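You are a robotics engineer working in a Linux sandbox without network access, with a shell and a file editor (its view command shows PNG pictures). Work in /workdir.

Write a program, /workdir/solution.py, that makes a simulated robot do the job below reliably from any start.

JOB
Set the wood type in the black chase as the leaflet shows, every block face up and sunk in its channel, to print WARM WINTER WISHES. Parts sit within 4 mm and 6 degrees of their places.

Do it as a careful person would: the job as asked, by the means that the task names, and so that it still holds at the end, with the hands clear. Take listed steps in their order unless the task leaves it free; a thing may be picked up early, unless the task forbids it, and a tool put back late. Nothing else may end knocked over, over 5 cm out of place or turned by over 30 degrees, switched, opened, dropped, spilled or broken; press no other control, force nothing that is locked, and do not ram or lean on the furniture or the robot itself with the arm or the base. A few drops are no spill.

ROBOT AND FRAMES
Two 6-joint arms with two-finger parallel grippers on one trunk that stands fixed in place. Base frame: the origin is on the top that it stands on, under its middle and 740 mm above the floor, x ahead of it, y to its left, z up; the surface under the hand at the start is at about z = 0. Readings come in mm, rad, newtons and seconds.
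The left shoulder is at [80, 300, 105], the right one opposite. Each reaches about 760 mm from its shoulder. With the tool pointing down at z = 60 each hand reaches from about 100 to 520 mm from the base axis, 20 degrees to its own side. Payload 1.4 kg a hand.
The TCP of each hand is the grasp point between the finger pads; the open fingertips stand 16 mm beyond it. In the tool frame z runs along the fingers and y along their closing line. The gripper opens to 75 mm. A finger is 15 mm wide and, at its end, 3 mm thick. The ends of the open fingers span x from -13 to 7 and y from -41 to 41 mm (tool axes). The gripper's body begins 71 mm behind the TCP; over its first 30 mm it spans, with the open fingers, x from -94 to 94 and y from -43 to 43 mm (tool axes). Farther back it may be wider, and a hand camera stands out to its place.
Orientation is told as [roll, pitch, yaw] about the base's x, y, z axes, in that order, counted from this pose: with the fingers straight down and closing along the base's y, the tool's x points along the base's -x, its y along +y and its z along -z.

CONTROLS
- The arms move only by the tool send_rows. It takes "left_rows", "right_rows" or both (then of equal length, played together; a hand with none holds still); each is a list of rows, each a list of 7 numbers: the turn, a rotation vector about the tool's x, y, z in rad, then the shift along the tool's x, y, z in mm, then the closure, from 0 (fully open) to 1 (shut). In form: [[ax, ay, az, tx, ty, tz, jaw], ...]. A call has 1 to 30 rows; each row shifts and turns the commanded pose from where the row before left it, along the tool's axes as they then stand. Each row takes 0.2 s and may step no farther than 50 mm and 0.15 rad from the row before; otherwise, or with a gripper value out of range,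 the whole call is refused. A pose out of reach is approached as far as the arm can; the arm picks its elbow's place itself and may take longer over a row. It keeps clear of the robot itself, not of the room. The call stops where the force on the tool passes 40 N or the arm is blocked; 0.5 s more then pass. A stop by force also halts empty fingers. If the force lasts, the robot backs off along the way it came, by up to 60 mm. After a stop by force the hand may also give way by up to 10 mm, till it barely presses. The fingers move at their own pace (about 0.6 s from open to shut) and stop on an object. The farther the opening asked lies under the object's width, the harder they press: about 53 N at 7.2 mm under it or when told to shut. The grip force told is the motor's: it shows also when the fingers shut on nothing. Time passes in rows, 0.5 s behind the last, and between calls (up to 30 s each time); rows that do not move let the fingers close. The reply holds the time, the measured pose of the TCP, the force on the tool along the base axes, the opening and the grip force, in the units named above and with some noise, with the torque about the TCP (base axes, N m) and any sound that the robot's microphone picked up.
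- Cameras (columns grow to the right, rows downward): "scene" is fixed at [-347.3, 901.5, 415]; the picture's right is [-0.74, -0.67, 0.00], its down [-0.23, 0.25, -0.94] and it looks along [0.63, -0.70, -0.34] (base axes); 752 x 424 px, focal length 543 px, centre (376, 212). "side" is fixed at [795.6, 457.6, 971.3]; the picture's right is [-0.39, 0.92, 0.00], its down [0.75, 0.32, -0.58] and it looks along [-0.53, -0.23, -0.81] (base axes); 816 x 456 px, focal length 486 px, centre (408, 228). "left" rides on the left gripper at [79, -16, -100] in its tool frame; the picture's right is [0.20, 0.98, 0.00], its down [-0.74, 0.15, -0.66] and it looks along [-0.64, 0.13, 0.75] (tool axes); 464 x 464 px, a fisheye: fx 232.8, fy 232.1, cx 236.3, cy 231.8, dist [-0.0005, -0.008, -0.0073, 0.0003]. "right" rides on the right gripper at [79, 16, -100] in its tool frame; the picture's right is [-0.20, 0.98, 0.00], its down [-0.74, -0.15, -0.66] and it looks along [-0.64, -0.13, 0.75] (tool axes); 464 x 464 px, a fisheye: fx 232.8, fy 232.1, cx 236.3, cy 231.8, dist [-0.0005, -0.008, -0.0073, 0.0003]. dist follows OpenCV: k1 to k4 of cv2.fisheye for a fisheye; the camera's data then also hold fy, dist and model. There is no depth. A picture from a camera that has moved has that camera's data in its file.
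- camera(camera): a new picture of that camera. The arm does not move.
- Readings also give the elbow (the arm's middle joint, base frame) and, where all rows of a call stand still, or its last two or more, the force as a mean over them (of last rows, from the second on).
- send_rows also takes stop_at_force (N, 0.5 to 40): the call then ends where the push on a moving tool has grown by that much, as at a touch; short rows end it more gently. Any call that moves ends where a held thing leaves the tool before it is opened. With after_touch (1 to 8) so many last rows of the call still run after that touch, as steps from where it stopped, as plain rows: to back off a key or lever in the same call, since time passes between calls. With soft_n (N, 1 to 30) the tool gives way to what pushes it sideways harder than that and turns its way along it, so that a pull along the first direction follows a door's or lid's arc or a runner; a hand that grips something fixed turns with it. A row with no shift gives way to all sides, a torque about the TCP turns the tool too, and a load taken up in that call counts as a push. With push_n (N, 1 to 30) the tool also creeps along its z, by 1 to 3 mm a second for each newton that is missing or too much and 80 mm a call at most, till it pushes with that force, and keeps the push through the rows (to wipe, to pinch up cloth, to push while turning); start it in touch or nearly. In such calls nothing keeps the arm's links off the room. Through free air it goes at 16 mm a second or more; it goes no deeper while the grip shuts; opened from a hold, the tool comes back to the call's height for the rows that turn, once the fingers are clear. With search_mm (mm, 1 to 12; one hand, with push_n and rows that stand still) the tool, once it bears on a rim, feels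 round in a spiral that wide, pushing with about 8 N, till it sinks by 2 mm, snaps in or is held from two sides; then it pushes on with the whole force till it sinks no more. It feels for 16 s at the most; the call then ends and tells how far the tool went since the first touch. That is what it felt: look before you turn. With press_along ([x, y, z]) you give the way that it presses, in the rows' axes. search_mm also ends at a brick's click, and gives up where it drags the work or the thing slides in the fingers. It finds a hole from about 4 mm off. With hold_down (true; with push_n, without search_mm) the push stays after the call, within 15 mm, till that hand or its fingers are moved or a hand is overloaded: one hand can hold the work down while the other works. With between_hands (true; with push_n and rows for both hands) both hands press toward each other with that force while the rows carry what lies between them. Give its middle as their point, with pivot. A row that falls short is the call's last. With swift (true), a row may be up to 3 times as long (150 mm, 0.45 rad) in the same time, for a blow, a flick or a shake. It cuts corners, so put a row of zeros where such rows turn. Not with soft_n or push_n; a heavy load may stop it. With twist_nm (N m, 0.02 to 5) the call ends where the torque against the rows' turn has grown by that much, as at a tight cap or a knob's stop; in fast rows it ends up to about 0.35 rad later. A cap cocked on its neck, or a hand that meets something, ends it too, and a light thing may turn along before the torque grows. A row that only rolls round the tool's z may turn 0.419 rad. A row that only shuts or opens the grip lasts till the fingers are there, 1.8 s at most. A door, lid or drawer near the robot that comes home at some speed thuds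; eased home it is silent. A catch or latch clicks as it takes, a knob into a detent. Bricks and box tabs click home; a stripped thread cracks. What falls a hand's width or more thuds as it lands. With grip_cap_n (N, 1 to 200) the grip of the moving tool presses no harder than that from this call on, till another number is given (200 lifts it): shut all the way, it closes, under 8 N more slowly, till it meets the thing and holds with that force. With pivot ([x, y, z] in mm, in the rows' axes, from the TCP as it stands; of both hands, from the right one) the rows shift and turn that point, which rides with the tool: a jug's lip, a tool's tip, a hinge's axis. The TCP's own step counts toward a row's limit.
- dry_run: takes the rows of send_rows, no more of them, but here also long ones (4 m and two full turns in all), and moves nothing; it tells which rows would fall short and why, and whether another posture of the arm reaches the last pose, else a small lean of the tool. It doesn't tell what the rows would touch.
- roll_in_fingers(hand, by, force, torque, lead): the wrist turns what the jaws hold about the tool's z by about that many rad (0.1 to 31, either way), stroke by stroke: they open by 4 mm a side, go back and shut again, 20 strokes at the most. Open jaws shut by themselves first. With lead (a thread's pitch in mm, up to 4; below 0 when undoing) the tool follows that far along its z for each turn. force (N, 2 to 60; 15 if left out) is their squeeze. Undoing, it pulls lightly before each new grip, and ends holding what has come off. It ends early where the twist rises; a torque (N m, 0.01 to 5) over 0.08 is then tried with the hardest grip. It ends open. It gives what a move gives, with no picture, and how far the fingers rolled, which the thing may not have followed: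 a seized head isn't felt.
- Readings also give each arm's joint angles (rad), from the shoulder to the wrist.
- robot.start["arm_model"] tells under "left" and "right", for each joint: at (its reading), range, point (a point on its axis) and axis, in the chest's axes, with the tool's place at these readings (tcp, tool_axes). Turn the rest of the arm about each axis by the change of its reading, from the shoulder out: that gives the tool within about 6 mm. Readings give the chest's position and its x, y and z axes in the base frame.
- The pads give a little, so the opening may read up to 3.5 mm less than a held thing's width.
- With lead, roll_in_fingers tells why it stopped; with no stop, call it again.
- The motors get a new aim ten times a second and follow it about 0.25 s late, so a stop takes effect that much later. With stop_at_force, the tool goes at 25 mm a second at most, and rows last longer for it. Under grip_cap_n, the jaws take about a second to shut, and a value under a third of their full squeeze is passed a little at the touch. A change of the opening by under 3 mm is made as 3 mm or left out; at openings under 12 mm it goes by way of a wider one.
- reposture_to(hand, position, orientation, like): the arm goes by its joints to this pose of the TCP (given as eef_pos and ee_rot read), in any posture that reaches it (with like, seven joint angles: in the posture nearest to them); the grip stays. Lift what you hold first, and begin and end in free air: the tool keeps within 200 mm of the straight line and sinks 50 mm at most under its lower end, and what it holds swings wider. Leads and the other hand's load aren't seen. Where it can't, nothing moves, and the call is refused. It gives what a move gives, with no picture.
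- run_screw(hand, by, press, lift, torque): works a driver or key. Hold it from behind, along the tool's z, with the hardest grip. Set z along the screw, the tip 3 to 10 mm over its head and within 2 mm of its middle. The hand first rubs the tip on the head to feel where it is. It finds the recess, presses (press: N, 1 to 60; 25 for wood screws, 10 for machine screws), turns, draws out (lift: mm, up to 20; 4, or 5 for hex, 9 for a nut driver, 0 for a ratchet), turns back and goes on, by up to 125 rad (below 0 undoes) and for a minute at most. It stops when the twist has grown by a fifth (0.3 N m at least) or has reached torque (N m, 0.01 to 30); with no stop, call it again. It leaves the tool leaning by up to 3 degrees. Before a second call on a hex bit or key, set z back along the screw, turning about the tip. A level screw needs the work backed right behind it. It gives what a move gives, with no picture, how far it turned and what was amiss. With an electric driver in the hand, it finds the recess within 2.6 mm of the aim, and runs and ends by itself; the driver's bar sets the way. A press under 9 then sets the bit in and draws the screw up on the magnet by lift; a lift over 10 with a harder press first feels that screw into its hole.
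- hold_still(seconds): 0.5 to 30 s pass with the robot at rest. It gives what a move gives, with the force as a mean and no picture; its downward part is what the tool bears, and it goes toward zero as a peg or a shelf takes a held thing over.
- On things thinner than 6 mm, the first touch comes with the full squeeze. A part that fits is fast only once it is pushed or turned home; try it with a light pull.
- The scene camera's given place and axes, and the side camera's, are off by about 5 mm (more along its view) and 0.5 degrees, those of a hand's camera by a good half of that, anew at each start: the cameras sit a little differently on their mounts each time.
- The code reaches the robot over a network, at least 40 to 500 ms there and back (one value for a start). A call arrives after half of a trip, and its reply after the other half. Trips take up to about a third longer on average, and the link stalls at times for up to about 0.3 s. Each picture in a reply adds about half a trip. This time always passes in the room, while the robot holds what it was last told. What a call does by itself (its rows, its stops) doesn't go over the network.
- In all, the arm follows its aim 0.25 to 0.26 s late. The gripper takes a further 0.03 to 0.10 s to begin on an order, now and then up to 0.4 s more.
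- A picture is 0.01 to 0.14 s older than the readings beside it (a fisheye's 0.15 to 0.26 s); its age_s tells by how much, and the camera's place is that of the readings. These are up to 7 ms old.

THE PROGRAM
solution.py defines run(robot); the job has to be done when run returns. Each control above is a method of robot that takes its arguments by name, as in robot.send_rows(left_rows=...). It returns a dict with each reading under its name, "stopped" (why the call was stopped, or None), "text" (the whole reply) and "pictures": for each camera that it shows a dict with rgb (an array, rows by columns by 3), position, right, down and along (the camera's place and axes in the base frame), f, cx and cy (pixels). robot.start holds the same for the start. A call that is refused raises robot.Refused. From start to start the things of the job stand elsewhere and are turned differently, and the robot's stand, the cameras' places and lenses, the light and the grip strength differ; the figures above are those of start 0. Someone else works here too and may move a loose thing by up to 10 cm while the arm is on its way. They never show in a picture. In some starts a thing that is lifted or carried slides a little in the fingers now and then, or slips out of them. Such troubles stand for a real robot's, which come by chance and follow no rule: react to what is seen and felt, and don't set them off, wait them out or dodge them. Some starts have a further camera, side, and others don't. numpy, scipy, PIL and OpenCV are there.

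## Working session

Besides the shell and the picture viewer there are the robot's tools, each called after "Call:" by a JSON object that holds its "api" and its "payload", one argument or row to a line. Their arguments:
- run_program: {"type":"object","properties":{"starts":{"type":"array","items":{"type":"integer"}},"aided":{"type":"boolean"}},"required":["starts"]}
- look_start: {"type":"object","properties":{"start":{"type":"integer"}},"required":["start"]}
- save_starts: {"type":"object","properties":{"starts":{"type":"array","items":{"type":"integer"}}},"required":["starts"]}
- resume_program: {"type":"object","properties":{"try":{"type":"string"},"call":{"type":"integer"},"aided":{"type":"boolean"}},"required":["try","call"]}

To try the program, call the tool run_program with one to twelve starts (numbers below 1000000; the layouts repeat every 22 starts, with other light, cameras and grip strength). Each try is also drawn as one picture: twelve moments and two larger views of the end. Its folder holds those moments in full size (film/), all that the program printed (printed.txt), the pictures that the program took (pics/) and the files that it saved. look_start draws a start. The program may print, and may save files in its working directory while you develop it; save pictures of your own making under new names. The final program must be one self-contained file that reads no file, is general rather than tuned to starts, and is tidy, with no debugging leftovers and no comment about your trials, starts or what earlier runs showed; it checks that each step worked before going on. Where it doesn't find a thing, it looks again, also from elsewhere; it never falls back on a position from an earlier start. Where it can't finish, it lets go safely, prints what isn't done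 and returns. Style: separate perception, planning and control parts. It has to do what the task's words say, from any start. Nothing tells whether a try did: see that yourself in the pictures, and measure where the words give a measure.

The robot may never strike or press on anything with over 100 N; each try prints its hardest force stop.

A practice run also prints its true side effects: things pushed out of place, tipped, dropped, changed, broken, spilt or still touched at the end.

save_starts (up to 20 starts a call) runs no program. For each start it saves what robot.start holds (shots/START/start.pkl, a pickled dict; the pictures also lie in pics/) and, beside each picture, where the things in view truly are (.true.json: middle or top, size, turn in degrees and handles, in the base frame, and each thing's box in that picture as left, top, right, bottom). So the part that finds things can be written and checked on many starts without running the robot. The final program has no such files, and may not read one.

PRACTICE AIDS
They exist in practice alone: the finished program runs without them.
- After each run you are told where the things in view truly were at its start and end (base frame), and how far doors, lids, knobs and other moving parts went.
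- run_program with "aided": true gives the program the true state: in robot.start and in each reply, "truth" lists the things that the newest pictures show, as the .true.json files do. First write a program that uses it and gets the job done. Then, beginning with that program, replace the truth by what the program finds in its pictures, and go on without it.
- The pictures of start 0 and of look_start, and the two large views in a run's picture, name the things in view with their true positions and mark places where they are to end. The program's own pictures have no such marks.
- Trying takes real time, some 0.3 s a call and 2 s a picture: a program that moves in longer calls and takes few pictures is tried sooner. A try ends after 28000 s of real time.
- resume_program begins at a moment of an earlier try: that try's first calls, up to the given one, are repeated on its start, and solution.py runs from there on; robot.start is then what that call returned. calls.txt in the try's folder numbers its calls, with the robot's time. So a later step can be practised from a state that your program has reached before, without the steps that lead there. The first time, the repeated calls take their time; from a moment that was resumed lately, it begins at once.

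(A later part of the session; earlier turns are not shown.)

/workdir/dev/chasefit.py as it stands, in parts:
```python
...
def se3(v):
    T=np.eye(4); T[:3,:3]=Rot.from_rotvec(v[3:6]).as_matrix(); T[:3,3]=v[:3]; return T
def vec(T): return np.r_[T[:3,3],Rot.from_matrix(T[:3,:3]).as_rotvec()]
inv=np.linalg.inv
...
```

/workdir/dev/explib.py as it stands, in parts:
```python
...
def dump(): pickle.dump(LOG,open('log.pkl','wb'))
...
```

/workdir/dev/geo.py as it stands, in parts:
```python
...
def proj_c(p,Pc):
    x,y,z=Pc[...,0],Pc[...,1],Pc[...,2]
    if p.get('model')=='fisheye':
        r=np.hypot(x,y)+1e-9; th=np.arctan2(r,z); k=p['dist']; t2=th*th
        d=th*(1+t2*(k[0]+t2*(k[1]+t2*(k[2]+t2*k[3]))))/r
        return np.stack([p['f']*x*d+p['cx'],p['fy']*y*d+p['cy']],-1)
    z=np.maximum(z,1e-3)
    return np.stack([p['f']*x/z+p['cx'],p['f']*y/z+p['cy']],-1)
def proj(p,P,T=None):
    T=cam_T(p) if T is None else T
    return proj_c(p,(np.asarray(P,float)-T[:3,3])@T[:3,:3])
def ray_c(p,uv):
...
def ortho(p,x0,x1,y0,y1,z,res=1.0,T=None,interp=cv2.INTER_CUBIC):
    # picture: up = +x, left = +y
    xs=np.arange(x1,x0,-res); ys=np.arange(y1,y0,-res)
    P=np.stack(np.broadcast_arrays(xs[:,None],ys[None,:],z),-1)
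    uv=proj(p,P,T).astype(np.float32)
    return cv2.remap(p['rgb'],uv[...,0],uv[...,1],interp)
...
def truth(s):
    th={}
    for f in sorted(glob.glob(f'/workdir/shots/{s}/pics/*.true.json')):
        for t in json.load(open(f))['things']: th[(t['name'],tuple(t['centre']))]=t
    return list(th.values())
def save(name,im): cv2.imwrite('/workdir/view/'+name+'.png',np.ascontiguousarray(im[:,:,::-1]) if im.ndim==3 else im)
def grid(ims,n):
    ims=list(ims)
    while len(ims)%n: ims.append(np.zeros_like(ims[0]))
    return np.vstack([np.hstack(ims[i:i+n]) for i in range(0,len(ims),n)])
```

```bash
cd /workdir/dev; cat > g2.py <<'E'
from chasefit import *
V,masks=pickle.load(open('views12.pkl','rb'))
B={'star':(444,-405,-120),'W':(297,-332,1),'A':(229,-202,-134),'M':(169,40,-86),'I':(220,178,24),'N':(105,9,76),'T':(167,-88,-97),'E':(320,171,79),'R':(155,225,133),'H':(325,264,90),'S':(421,-125,14)}
WID={'star':22,'W':44,'A':30,'M':41,'I':16,'N':34,'T':29,'E':26,'R':29,'H':33,'S':25}
G={}; ims=[]
for n,(bx,by,yaw) in B.items():
    c=np.array([bx,by,23.]); cand=[]
    for v in V:
        d=v['T'][:3,3]-c; uv=proj(v['p'],c,v['T'])
        if 40<uv[1]<300 and np.hypot(*(uv-232))<195: cand.append((np.hypot(*d[:2])+0.3*d[2],len(cand),v))
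    cand.sort(); v=cand[0][2]
    im=ortho(v['p'],-35,35,-35,35,21,0.1,inv(se3([bx,by,0,0,0,np.radians(yaw+90)]))@v['T']).astype(np.float32)
    w=(im[...,0]-im[...,2]); lum=im.mean(-1)
    m=((w>12)&(im[...,0]>125)).astype(np.uint8)
    m=cv2.morphologyEx(m,cv2.MORPH_CLOSE,np.ones((31,31))); nn,lab,st,_=cv2.connectedComponentsWithStats(m)
    pts=np.argwhere(m>0)[:,::-1]; pts=pts[np.abs(pts-350).max(1)<320]
    (cx,cy),(a,b),ang=cv2.minAreaRect(pts.astype(np.float32))
    if ang>45: ang-=90; a,b=b,a
    print(n,round(a/10,1),round(b/10,1),round(ang,1),round(cand[0][0]),end='; ')
    s=b/342; Mx=cv2.getRotationMatrix2D((cx,cy),ang,1/s); Mx[:,2]+=np.array([250,200])-[cx,cy]
    o=cv2.warpAffine(im,Mx,(500,400),flags=cv2.INTER_CUBIC)
    G[n]=o; o=o.clip(0,255).astype(np.uint8).copy()
    for k in range(-20,21,5):
        cv2.line(o,(250+10*k,0),(250+10*k,12 if k else 25),(255,255,0)); cv2.line(o,(0,200+10*k),(12 if k else 25,200+10*k),(255,255,0))
    f=cv2.GaussianBlur(G[n],(0,0),1.5); w=f[...,0]-f[...,2]
    gm=(f[...,0]<(np.median(f[190:210,240:260,0]) if 0 else 118)) if n!='star' else (f[...,0]-f[...,1]>60)
    lim=np.zeros_like(gm); hw=int(WID[n]*5-5); lim[200-159:200+160,250-hw:250+hw+1]=1; gm=(gm&lim).astype(np.uint8)
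    gm=cv2.morphologyEx(gm,cv2.MORPH_OPEN,np.ones((5,5)))
    cs,_=cv2.findContours(gm,cv2.RETR_LIST,cv2.CHAIN_APPROX_NONE); cs=[cv2.approxPolyDP(c,4.0,True) for c in cs if cv2.contourArea(c)>150]
    cv2.polylines(o,cs,True,(0,255,0))
    for c in cs:
        for q in c[:,0]: cv2.circle(o,tuple(map(int,q)),2,(255,0,0),-1)
    G[n]=[np.c_[(c[:,0,0]-250)/10,(200-c[:,0,1])/10] for c in cs]
    ims.append(o)
pickle.dump(G,open('glyph0.pkl','wb'))
save('a',grid(ims,4))
E
python3 g2.py
```

```text
star 22.2 34.3 -0.6 58; W 43.3 33.4 0.2 59; A 29.9 34.0 0.0 59; M 41.5 34.0 0.0 48; I 16.6 35.5 0.0 53; N 35.3 34.7 0.0 55; T 29.1 33.9 0.0 61; E 26.2 33.9 0.0 60; R 30.1 34.8 -0.6 52; H 28.3 34.5 -2.6 81; S 25.3 34.3 0.9 49; 
```

View /workdir/view/a.png

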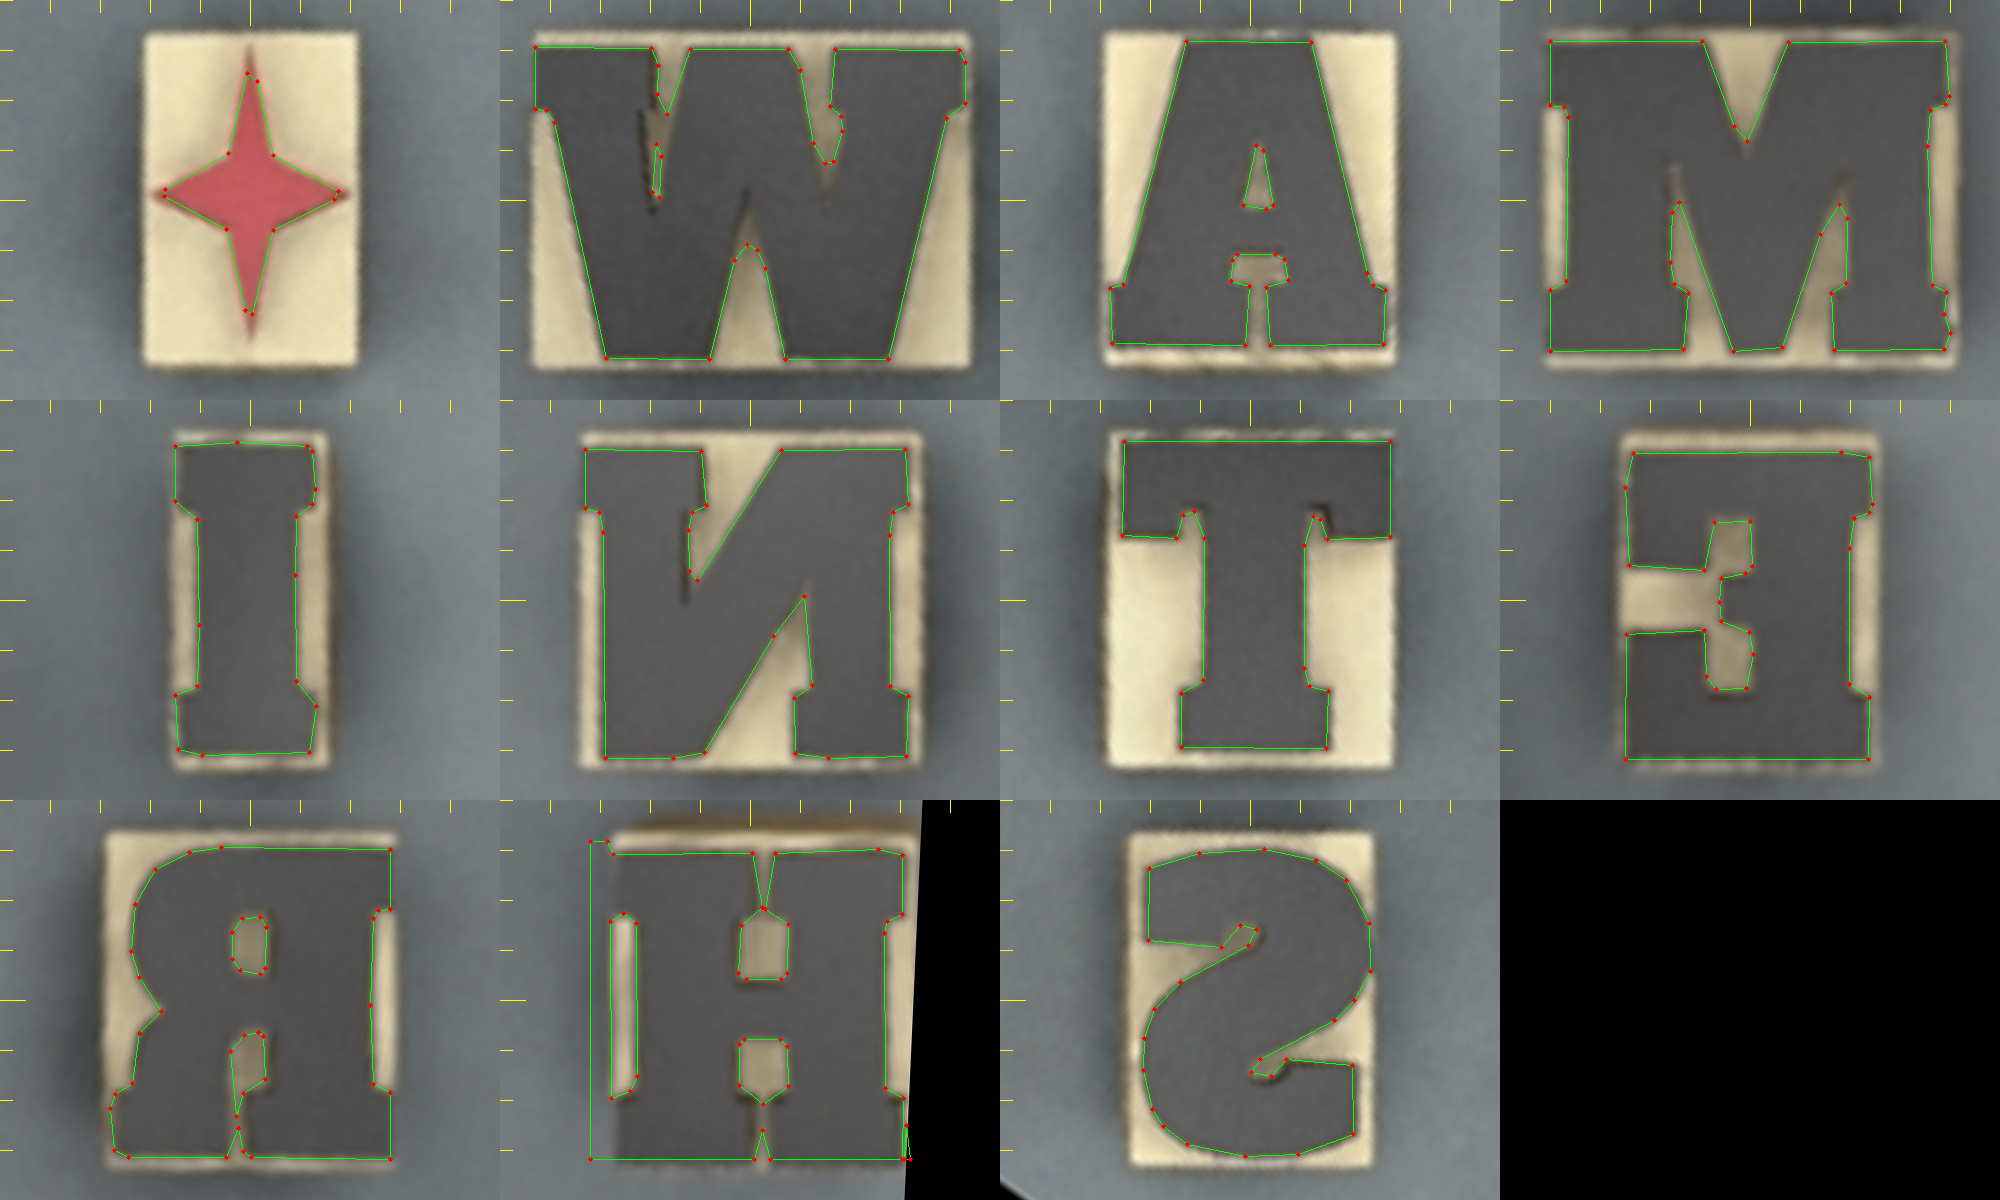

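```bash
cd /workdir/dev; cat > glyphs0.py <<'E'
import numpy as np
def mir(h): h=list(h); return h+[(-x,y) for x,y in h[::-1] if x]
G={
'*':[[(0,15.5),(2.3,3.7),(10,0),(2.3,-3.7),(0,-15.5),(-2.3,-3.7),(-10,0),(-2.3,3.7)]],
'W':[mir([(5,15.5),(8,-1),(9.6,9.5),(8.6,9.5),(8.6,15.5),(21.3,15.5),(21.3,9.5),(19.6,9.5),(14.1,-15.5),(3.7,-15.5),(0,1.5)])],
'A':[[(-6.3,15.5),(6.3,15.5),(12.4,-9.5),(13.9,-9.5),(13.9,-15.5),(1.4,-15.5),(1.4,-9.5),(3.4,-9.5),(2.8,-6),(-2.2,-6),(-2.6,-9.5),(-0.6,-9.5),(-0.6,-15.5),(-13.9,-15.5),(-13.9,-9.5),(-12.6,-9.5)],[(0.5,7),(2.1,-1.5),(-1.2,-1.5)]],
'M':[[(-19.8,15.5),(-4.6,15.5),(-0.3,4.5),(3.8,15.5),(19.8,15.5),(19.8,9.5),(18,9.5),(18,-9.5),(19.8,-9.5),(19.8,-15.5),(8.2,-15.5),(8.2,-9.5),(9.8,-9.5),(9.5,4),(3.2,-15.5),(-1.7,-15.5),(-7.8,4),(-8,-9.5),(-6.4,-9.5),(-6.4,-15.5),(-19.8,-15.5),(-19.8,-9.5),(-18,-9.5),(-18,9.5),(-19.8,9.5)]],
'I':[mir([(7.1,15.5),(7.1,9.5),(5.2,9.5),(5.2,-9.5),(7.1,-9.5),(7.1,-15.5)])],
'N':[[(-16.2,15.5),(-4.6,15.5),(-4.6,9.5),(-6.2,9.5),(-6.2,0.5),(3.4,15.5),(16.2,15.5),(16.2,9.5),(14.3,9.5),(14.3,-9.5),(16.2,-9.5),(16.2,-15.5),(4.6,-15.5),(4.6,-9.5),(6.2,-9.5),(6.2,1.5),(-4.4,-15.5),(-14.4,-15.5),(-14.4,9.5),(-16.2,9.5)]],
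'T':[mir([(13.5,15.5),(13.5,5.8),(7.4,5.8),(7.1,9),(5.1,9),(5.1,-9.5),(7.3,-9.5),(7.3,-15.5)])],
'E':[[(-12.2,15.5),(12.2,15.5),(12.2,9.5),(10.2,9.5),(10.2,-9.5),(12.2,-9.5),(12.2,-15.5),(-12.2,-15.5),(-12.2,-2.6),(-4.4,-2.6),(-4,-8.5),(0.2,-8.5),(0.2,-2.4),(-3,-2),(-3,2.8),(0.2,3.2),(0.2,8.5),(-4,8.5),(-4.4,3.6),(-12.2,3.6)]],
'R':[[(13.8,15.5),(13.8,9.5),(12,9.5),(12,-9.5),(13.8,-9.5),(13.8,-15.5),(-0.2,-15.5),(-0.2,-9.5),(1.6,-9.5),(1.6,-3),(-0.8,-3),(-2,-4.8),(-2,-15.5),(-13.8,-15.5),(-13.8,-9.5),(-12,-9.5),(-11.3,-3.5),(-8.8,-1),(-11.2,2),(-12,6),(-11.4,10),(-9.4,13.2),(-6,15),(-3,15.5)],[(1.6,8.6),(1.6,2.6),(-1,2.8),(-2,4.5),(-2,7),(-1,8.4)]],
'H':[mir([(2.5,2.7),(2.5,9.5),(0.7,9.5),(0.7,15.5),(14.6,15.5),(14.6,9.5),(12.6,9.5),(12.6,-9.5),(14.6,-9.5),(14.6,-15.5),(0.7,-15.5),(0.7,-9.5),(2.5,-9.5),(2.5,-3.2)])],
'S':[[(-10.5,13.5),(-5.4,15.1),(1,15.5),(6.2,14.4),(9.3,12.3),(11.5,8),(11.6,3.3),(10,0.4),(8,-1.6),(0.6,-5.6),(-0.4,-7),(1.6,-7.5),(3.3,-5.6),(9.9,-6.1),(9.9,-13.1),(4.4,-15.1),(-1,-15.4),(-6.7,-14.1),(-10.2,-10.6),(-11.1,-6.6),(-11,-3.4),(-10,-0.5),(-7.4,2.2),(-0.6,5.8),(0.3,7.4),(-1.4,7.9),(-3.3,5.7),(-10.5,6.4)]],
'=':[[(k*16.8-7.2,0),(k*16.8,6.6),(k*16.8+7.2,0),(k*16.8,-6.6)] for k in range(-5,6)],
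}
G={k:[np.array(c,float) for c in v] for k,v in G.items()}
WID={'*':22,'W':44,'A':30,'M':41,'I':16,'N':34,'T':29,'E':26,'R':29,'H':31,'S':25,'=':190}
E
cat > blockfit.py <<'E'
from chasefit import *
from glyphs0 import G,WID
def dense(c,step=9):
    out=[]
    for a,b in zip(c,np.roll(c,-1,0)):
        n=int(np.linalg.norm(b-a)/step)+1; out.append(a+(b-a)*(np.arange(n)/n)[:,None])
    return np.vstack(out)
class Shape:
    def __init__(s,name,width,outl,relief=2.5,depth=None):
        s.name=name; d=depth or (17 if name=='=' else 34); s.half=np.array([width/2,d/2]); s.outl=outl; s.relief=relief
        w,d=s.half; z=-relief
        top=np.array([(w,d,z),(-w,d,z),(-w,-d,z),(w,-d,z)]); low=top*[1,1,0]+[0,0,-23]
        s.corners=np.vstack([top,low])
        s.faces=[(1+i%2,np.array(n),dense(np.array([top[i],top[(i+1)%4],low[(i+1)%4],low[i]]))) for i,n in enumerate([(0,1,0),(-1,0,0),(0,-1,0),(1,0,0)])]
        s.faces+=[(6,np.array((0,0,-1)),dense(low)),(3,np.array((0,0,1)),dense(top))]
        s.glyph=[dense(np.c_[c,np.zeros(len(c))]) for c in outl]
        s.ink={'*':(.75,.3,.33),'=':(.2,.45,.32)}.get(name,(.27,.26,.26))
SS=4
ONEHOT=np.eye(8,dtype=np.uint8)*255
def render(p,sh,M,roi):
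    x0,y0,w,h=roi; lab=np.zeros((h*SS,w*SS),np.uint8); R,t=M[:3,:3],M[:3,3]; eye=-R.T@t
    px=lambda P:np.int32(np.round((((proj_c(p,P@R.T+t)-[x0,y0]+.5)*SS-.5)*8)))
    for k,n,poly in sh.faces:
        if n@(eye-poly[0])>0: cv2.fillPoly(lab,[px(poly)],k,8,3)
    if eye[2]>0:
        hi=[px(c) for c in sh.glyph]; lo=[px(c-[0,0,sh.relief]) for c in sh.glyph]
        for f in(0,.25,.5,.75): cv2.fillPoly(lab,[np.int32(a+(b-a)*f) for a,b in zip(lo,hi)],4,8,3)
        cv2.fillPoly(lab,hi,5,8,3)
    return np.dstack([cv2.resize(cv2.LUT(cv2.merge([lab]*4),np.pad(ONEHOT[:,k:k+4],((0,248),(0,0)))[None]),(w,h),interpolation=cv2.INTER_AREA) for k in(0,4)]).astype(np.float32)[...,:7]/255
def blur(a,s): return cv2.GaussianBlur(a,(0,0),s) if s>0 else a
def roi_of(p,sh,M,m):
    P=np.vstack([f[2] for f in sh.faces]); uv=proj_c(p,P@M[:3,:3].T+M[:3,3]); a=np.clip(np.floor(uv.min(0)-m),0,463).astype(int); b=np.clip(np.ceil(uv.max(0)+m),0,464).astype(int)
    return (a[0],a[1],b[0]-a[0],b[1]-a[1])
PSF=0.7; GAM=1.0
def fit_block(p,mask,sh,M0,sig,levels=(2.5,2.5,1.5,1.5,.7,.7,0,0),full=False):
    M=M0; 
    pal=np.array([(.45,.47,.49),(.36,.28,.16),(.36,.28,.16),(.85,.78,.62),np.array(sh.ink)*.5,sh.ink,(.6,.5,.3)])**GAM
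    for lev in levels:
        roi=x0,y0,w,h=roi_of(p,sh,M,4+2*lev)
        if min(w,h)<8: return None
        img=blur((p['rgb'][y0:y0+h,x0:x0+w]/np.float32(255))**GAM,lev); raw=render(p,sh,M,roi); cov=blur(raw,np.hypot(PSF,lev))
        use=(cov[...,0]<.98)&(blur(mask[y0:y0+h,x0:x0+w].astype(np.float32),lev)>.9)
        if use.sum()<60: return None
        A=cov[use]; I=img[use]; wt=np.ones(len(A))
        for _ in range(2):
            Aw=A*wt[:,None]; col=np.linalg.solve(Aw.T@A+np.eye(7)*2,Aw.T@I+2*pal)
            r=A@col-I; con=np.linalg.norm(col[3]-col[5]); wt=1/(1+(r*r).sum(1)/(0.15*con)**2)
        syn=(cov@col).astype(np.float32); gy,gx=[g[use] for g in np.gradient(syn,axis=(0,1))]
        v,u=np.nonzero(use); R,t=M[:3,:3],M[:3,3]; eye=-R.T@t; d=ray_c(p,np.c_[u+x0,v+y0])@R
        lo=np.r_[-sh.half,-23]; hi=np.r_[sh.half,-1]; d=np.where(np.abs(d)<1e-6,1e-6,d)
        tt=np.minimum((lo-eye)/d,(hi-eye)/d).max(1); P=np.clip(eye+d*tt[:,None],lo,hi); Pc=P@R.T+t
        uv=proj_c(p,Pc); D=np.stack([(proj_c(p,Pc+R[:,k]*.01)-uv)/.01 for k in range(3)],-1)
        F=np.concatenate([D,np.cross(P[:,None],D)],-1)
        J=-(gx[:,:,None]*F[:,None,0]+gy[:,:,None]*F[:,None,1]).reshape(-1,6); W=np.repeat(wt,3)/(0.15*con)**2/(3+8*lev*lev)
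        H=J.T@(J*W[:,None]); e=vec(inv(M0)@M); Pi=1/np.array(sig)**2
        step=-np.linalg.solve(H+np.diag(Pi),J.T@(W*r.ravel())+Pi*e)
        Mp=M; M=M@se3(step)
    cost=np.sqrt((r*r).sum(1).mean())/con
    if full: return dict(M=Mp,cost=cost,roi=roi,use=use,col=col,img=img,syn=syn,wt=wt,J=J,W=W,r=r,con=con,H=H,Mn=M)
    return M,cost
E
cat > g3.py <<'E'
from blockfit import *
import time
V,masks=pickle.load(open('views12.pkl','rb'))
B=[({'star':'*','diamond border':'='}.get(t['name'][:-6],t['name'][7].upper()),*t['centre'][:2],t['yaw']) for t in truth(12)]+[('H',324,268,90),('S',391,255,-8),('E',293,-212,-50),('S',421,-125,14)]
SH={k:Shape(k,WID[k],G[k]) for k in G}
obs=[]; t0=time.time()
for bi,(n,bx,by,yaw) in enumerate(B):
    Wb=se3([bx,by,23,0,0,np.radians(yaw)])
    for vi,v in enumerate(V):
        d=v['T'][:3,3]-Wb[:3,3]; uv=proj(v['p'],Wb[:3,3],v['T'])
        if not(25<uv[1]<300 and np.hypot(*(uv-232))<205 and masks[v['h']][int(uv[1]),int(uv[0])] and d[2]/np.linalg.norm(d)>0.6 and np.linalg.norm(d)<300): continue
        M0=inv(v['T'])@Wb
        f=fit_block(v['p'],masks[v['h']],SH[n],M0,[10,10,5,.03,.03,.2],levels=(5,5,3,3,2.5,2.5,1.5,1.5,.7,.7,0,0,0),full=True)
        if f: obs.append(dict(b=bi,n=n,v=vi,M=f['Mn'],cost=f['cost'],frac=f['use'].sum(),dist=np.linalg.norm(d),f=f))
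print(len(obs),time.time()-t0)
for bi,b in enumerate(B):
    c=[o['cost'] for o in obs if o['b']==bi]
    if c: print(b[0],len(c),np.percentile(c,[10,50,90]).round(3),end='; ')
ims=[]
for n in G:
    o=min((o for o in obs if o['n']==n and o['cost']<.25),key=lambda o:o['dist'],default=None)
    if o is None: continue
    f=o['f']; a=np.hstack([f['img'],f['syn'],.5+(f['img']-f['syn'])*2*f['use'][...,None]]); ims.append((cv2.resize(a,(630,210),interpolation=cv2.INTER_NEAREST).clip(0,1)*255).astype(np.uint8))
save('a',grid(ims,3))
for o in obs: o.pop('f')
pickle.dump((obs,B),open('obs12.pkl','wb'))
E
python3 g3.py
```

```text
270 17.175004959106445
= 2 [0.827 1.641 2.456]; = 1 [0.264 0.264 0.264]; * 4 [0.112 0.126 0.148]; W 3 [0.137 0.145 0.161]; A 8 [0.066 0.1   0.142]; M 43 [0.096 0.122 0.181]; * 18 [0.082 0.111 0.671]; W 3 [1.316 1.435 1.571]; I 19 [0.057 0.082 0.112]; N 19 [0.074 0.089 0.148]; T 29 [0.074 0.087 0.118]; E 34 [0.074 0.101 0.166]; R 10 [0.067 0.091 0.32 ]; W 2 [0.091 0.092 0.093]; I 29 [0.071 0.089 0.112]; H 7 [0.076 0.609 0.745]; S 7 [0.084 0.088 0.677]; E 12 [0.343 0.456 6.488]; S 20 [0.07  0.104 0.775]; 
```

View /workdir/view/a.png

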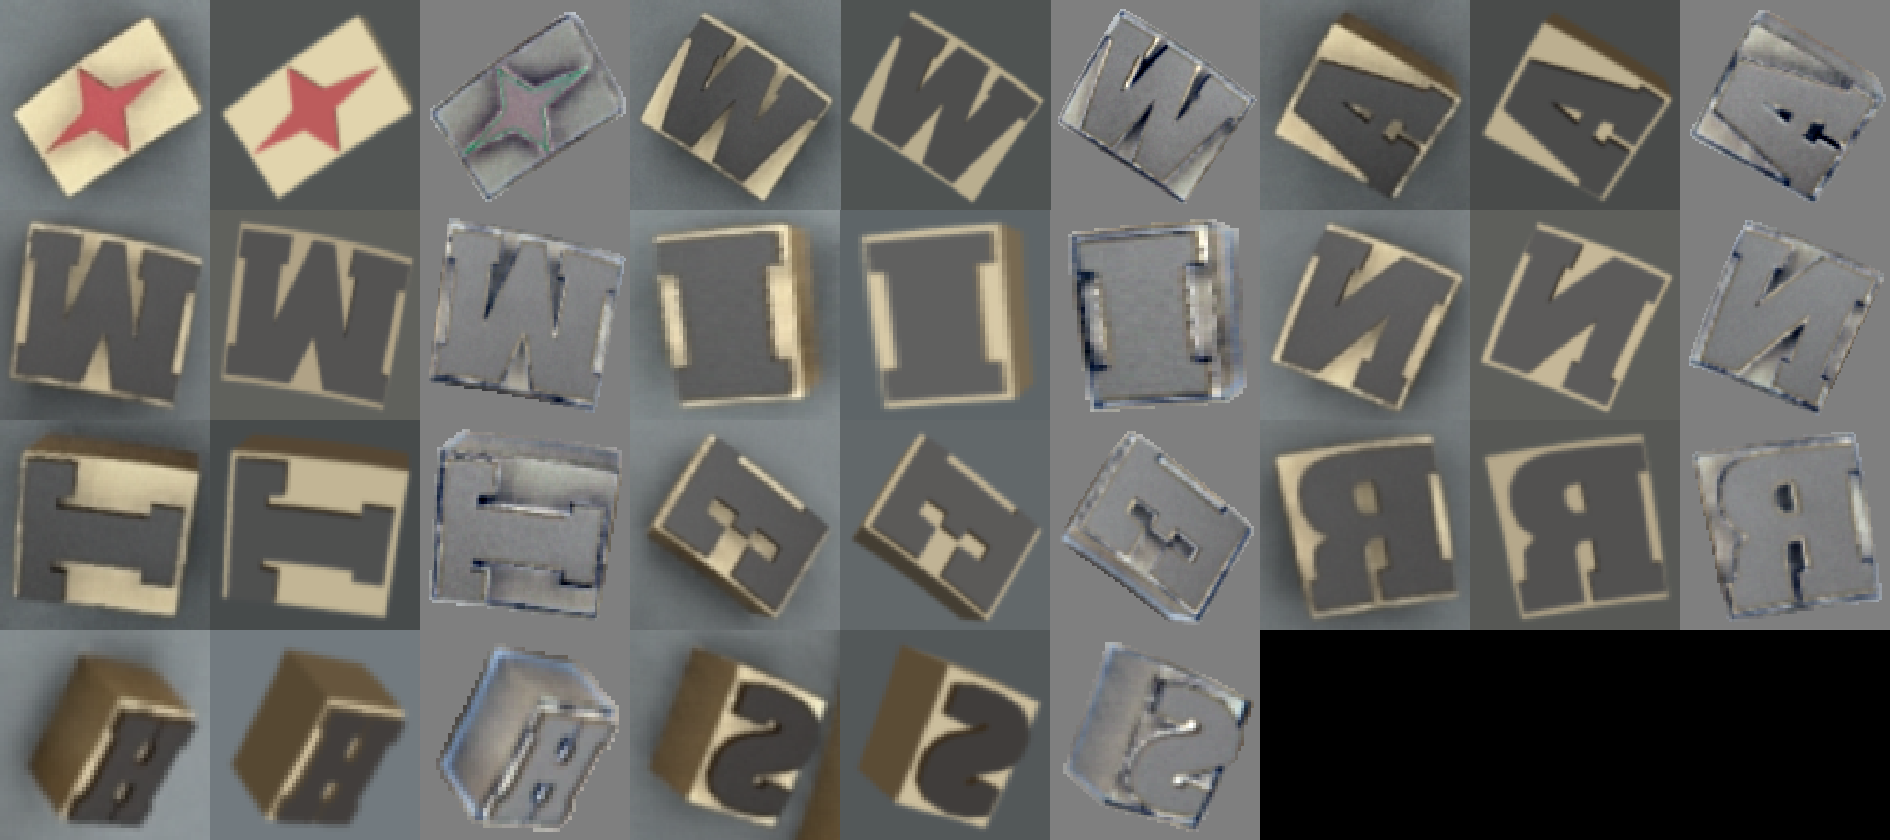

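```bash
cd /workdir; ls; ls dev runs shots; cat dev/geo.py; cat dev/kin.py; cat dev/explib.py
```

```text
dev
pics
runs
shots
solution.py
start0
view
dev:
blockfit.py
chasefit.py
explib.py
f1.py
f2.py
fit12.pkl
g1.py
g2.py
g3.py
geo.py
glyph0.pkl
glyphs0.py
kin.py
obs12.pkl
views12.pkl

runs:
002_start1
003_start3
004_start3
005_start12
006_start12
007_start12

shots:
0
1
10
11
12
13
14
15
16
17
18
19
2
3
4
5
6
7
8
9
import numpy as np, cv2, json, pickle, glob
from scipy.spatial.transform import Rotation as Rot
def load_pic(path):
    d=json.load(open(path[:-4]+'.json'))
    d={k:(np.array(v) if isinstance(v,list) else v) for k,v in d.items()}
    d['rgb']=cv2.imread(path)[:,:,::-1].copy()
    return d
def cam_T(p):
    T=np.eye(4); R=np.array([p['right'],p['down'],p['along']]).T
    u,_,vt=np.linalg.svd(R); T[:3,:3]=u@vt; T[:3,3]=p['position']; return T
def proj_c(p,Pc):
    x,y,z=Pc[...,0],Pc[...,1],Pc[...,2]
    if p.get('model')=='fisheye':
        r=np.hypot(x,y)+1e-9; th=np.arctan2(r,z); k=p['dist']; t2=th*th
        d=th*(1+t2*(k[0]+t2*(k[1]+t2*(k[2]+t2*k[3]))))/r
        return np.stack([p['f']*x*d+p['cx'],p['fy']*y*d+p['cy']],-1)
    z=np.maximum(z,1e-3)
    return np.stack([p['f']*x/z+p['cx'],p['f']*y/z+p['cy']],-1)
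def proj(p,P,T=None):
    T=cam_T(p) if T is None else T
    return proj_c(p,(np.asarray(P,float)-T[:3,3])@T[:3,:3])
def ray_c(p,uv):
    uv=np.asarray(uv,float)
    if p.get('model')=='fisheye':
        x=(uv[...,0]-p['cx'])/p['f']; y=(uv[...,1]-p['cy'])/p['fy']; d=np.hypot(x,y)+1e-9; th=d.copy(); k=p['dist']
        for _ in range(6):
            t2=th*th; th=d/(1+t2*(k[0]+t2*(k[1]+t2*(k[2]+t2*k[3]))))
        s=np.sin(th)/d
        return np.stack([x*s,y*s,np.cos(th)],-1)
    x=(uv[...,0]-p['cx'])/p['f']; y=(uv[...,1]-p['cy'])/p['f']
    return np.stack([x,y,np.ones_like(x)],-1)
def back(p,uv,z,T=None):
    T=cam_T(p) if T is None else T
    d=ray_c(p,uv)@T[:3,:3].T
    return T[:3,3]+d*((z-T[2,3])/d[...,2])[...,None]
def ortho(p,x0,x1,y0,y1,z,res=1.0,T=None,interp=cv2.INTER_CUBIC):
    # picture: up = +x, left = +y
    xs=np.arange(x1,x0,-res); ys=np.arange(y1,y0,-res)
    P=np.stack(np.broadcast_arrays(xs[:,None],ys[None,:],z),-1)
    uv=proj(p,P,T).astype(np.float32)
    return cv2.remap(p['rgb'],uv[...,0],uv[...,1],interp)
def start(s): return pickle.load(open(f'/workdir/shots/{s}/start.pkl','rb'))
def truth(s):
    th={}
    for f in sorted(glob.glob(f'/workdir/shots/{s}/pics/*.true.json')):
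        for t in json.load(open(f))['things']: th[(t['name'],tuple(t['centre']))]=t
    return list(th.values())
def save(name,im): cv2.imwrite('/workdir/view/'+name+'.png',np.ascontiguousarray(im[:,:,::-1]) if im.ndim==3 else im)
def grid(ims,n):
    ims=list(ims)
    while len(ims)%n: ims.append(np.zeros_like(ims[0]))
    return np.vstack([np.hstack(ims[i:i+n]) for i in range(0,len(ims),n)])
import numpy as np
from scipy.spatial.transform import Rotation as Rot
SIDE={'left':1,'right':-1}
UPPER,FORE,BEND,WRIST,HAND,CRANK=264.0,252.2,0.2402,74.1,166.1,44.0
def Rx(a): c,s=np.cos(a),np.sin(a); return np.array([[1,0,0],[0,c,-s],[0,s,c]])
def Ry(a): c,s=np.cos(a),np.sin(a); return np.array([[c,0,s],[0,1,0],[-s,0,c]])
def Rz(a): c,s=np.cos(a),np.sin(a); return np.array([[c,-s,0],[s,c,0],[0,0,1]])
def phys(h,q):
    s=SIDE[h]; return np.array([-s*q[0],q[1],q[3],q[4],s*(q[5]-np.pi/2),-s*q[6]])
def fk(h,a):
    s=SIDE[h]; R=Rz(a[0]); p=np.array([60,300.*s,105])+R@[20,0,0]
    p=p+R@Ry(a[1])@[0,0,UPPER]+R@Ry(a[1]+a[2]-BEND)@[0,0,FORE]
    R=R@Ry(a[1]+a[2]+a[3]); p=p+R@[0,0,WRIST]
    R=R@Rx(-a[4])@Rz(a[5]); p=p+R@[CRANK,0,HAND]
    T=np.eye(4); T[:3,:3]=R; T[:3,3]=p; return T
LO=np.array([-2.58,-1.536,0.035,-1.536,-1.536,-2.059]); HI=np.array([2.58,2.059,3.054,1.536,1.536,2.059])
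def ik(h,T):
    s=SIDE[h]; R=T[:3,:3]; W=T[:3,3]-R@[CRANK,0,HAND]-[60,300.*s,105]
    az=np.arctan2(W[1],W[0]); M=Rz(-az)@R
    a4=np.arcsin(np.clip(M[1,2],-1,1)); pitch=np.arctan2(M[0,2],M[2,2])%(2*np.pi)
    N=Rx(a4)@Ry(-pitch)@M; a5=np.arctan2(N[1,0],N[0,0])
    r=np.hypot(W[0],W[1])-20-WRIST*np.sin(pitch); z=W[2]-WRIST*np.cos(pitch)
    c=(r*r+z*z-UPPER**2-FORE**2)/(2*UPPER*FORE)
    if abs(c)>1: return None
    e=np.arccos(c); a1=np.arctan2(r,z)-np.arctan2(FORE*np.sin(e),UPPER+FORE*c)
    return np.array([az,a1,e+BEND,pitch-a1-e-BEND,a4,a5])
import numpy as np, pickle, time
from scipy.spatial.transform import Rotation as Rot
R0=np.diag([-1.,1,-1])
def rot_of(rpy): return Rot.from_euler('xyz',rpy).as_matrix()@R0
def rpy_of(R): return Rot.from_matrix(R@R0).as_euler('xyz')
LOG=[]
_F=open('out.txt','w')
def out(*a): print(*a,file=_F,flush=True)
class A:
    def __init__(s,robot,h):
        s.r=robot; s.h=h; s.rd=robot.start; s.p=np.array(s.rd[h+'_eef_pos']); s.R=rot_of(s.rd[h+'_ee_rot']); s.jaw=0.; s.last=None
    def note(s,rd,tag):
        s.rd=rd; h=s.h
        if h+'_eef_pos' in rd: s.last={k:v for k,v in rd.items() if k not in('pictures','truth','text')}
        LOG.append(dict(tag=tag,hand=h,last=s.last,cmd_p=s.p.copy(),cmd_R=s.R.copy(),rd={k:v for k,v in rd.items() if k!='pictures'},pics={k:v for k,v in rd.get('pictures',{}).items()}))
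        if h+'_eef_pos' in rd:
            e=np.array(rd[h+'_eef_pos'])-s.p; er=Rot.from_matrix(rot_of(rd[h+'_ee_rot'])@s.R.T).as_rotvec()
            out(tag,'t',rd.get('time_s'),'cmd',s.p.round(1),'err',e.round(1),np.degrees(er).round(2),'F',rd[h+'_force'],'w',rd[h+'_gripper_width'],rd[h+'_gripper_force'],'q',rd[h+'_joint angles'],rd['stopped'],list(rd.get('pictures',{})))
    def repo(s,p,rpy,**k):
        rd=s.r.reposture_to(hand=s.h,position=list(map(float,p)),orientation=list(map(float,rpy)),**k)
        s.p=np.array(p,float); s.R=rot_of(rpy); s.note(rd,'repo'); return rd
    def rows(s,p,R,step=30,rs=0.12,jaw=None,still=0):
        if jaw is not None: s.jaw=jaw
        p=np.array(p,float); rv=Rot.from_matrix(s.R.T@R).as_rotvec()
        n=int(max(1,np.ceil(np.linalg.norm(p-s.p)/step),np.ceil(np.linalg.norm(rv)/rs)))
        d=(p-s.p)/n; out=[]
        for i in range(n):
            out.append([*map(float,rv/n),*map(float,s.R.T@d),s.jaw]); s.R=s.R@Rot.from_rotvec(rv/n).as_matrix(); s.p=s.p+d
        return out+[[0,0,0,0,0,0,s.jaw]]*still
    def go(s,p,rpy,step=30,jaw=None,still=0,tag='go',**k):
        rows=s.rows(p,rot_of(rpy),step=step,jaw=jaw,still=still)
        for i in range(0,len(rows),30):
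            rd=s.r.send_rows(**{s.h+'_rows':rows[i:i+30]},**k)
        s.note(rd,tag); return rd
    def pic(s,tag='pic',cam=None):
        rd=s.r.camera(camera=cam or s.h); s.note(rd,tag); return rd
def dump(): pickle.dump(LOG,open('log.pkl','wb'))
def Tof(p,R): T=np.eye(4);T[:3,:3]=R;T[:3,3]=p; return T
def okT(h,T):
    a=ik(h,T)
    return a is not None and (a>LO+0.05).all() and (a<HI-0.05).all()
def jgo(a,T1,still=3,tag='go',jaw=None,zmin=None):
    h=a.h; q0,q1=ik(h,Tof(a.p,a.R)),ik(h,T1); rows=[]; z0=a.p[2]
    if jaw is not None: a.jaw=jaw
    m=int(np.abs(q1-q0).max()/0.3)+1
    for k in range(1,m+1):
        T=fk(h,q0+(q1-q0)*k/m); T[2,3]=z0+(T1[2,3]-z0)*k/m
        if zmin and k<m: T[2,3]=max(T[2,3],zmin)
        rows+=a.rows(T[:3,3],T[:3,:3],step=40,rs=0.14)
    rows+=[[0]*6+[a.jaw]]*still
    for i in range(0,len(rows),30): rd=a.r.send_rows(**{h+'_rows':rows[i:i+30]})
    a.note(rd,tag); return rd
def qread(a): return ik(a.h,Tof(a.last[a.h+'_eef_pos'],rot_of(a.last[a.h+'_ee_rot'])))
```

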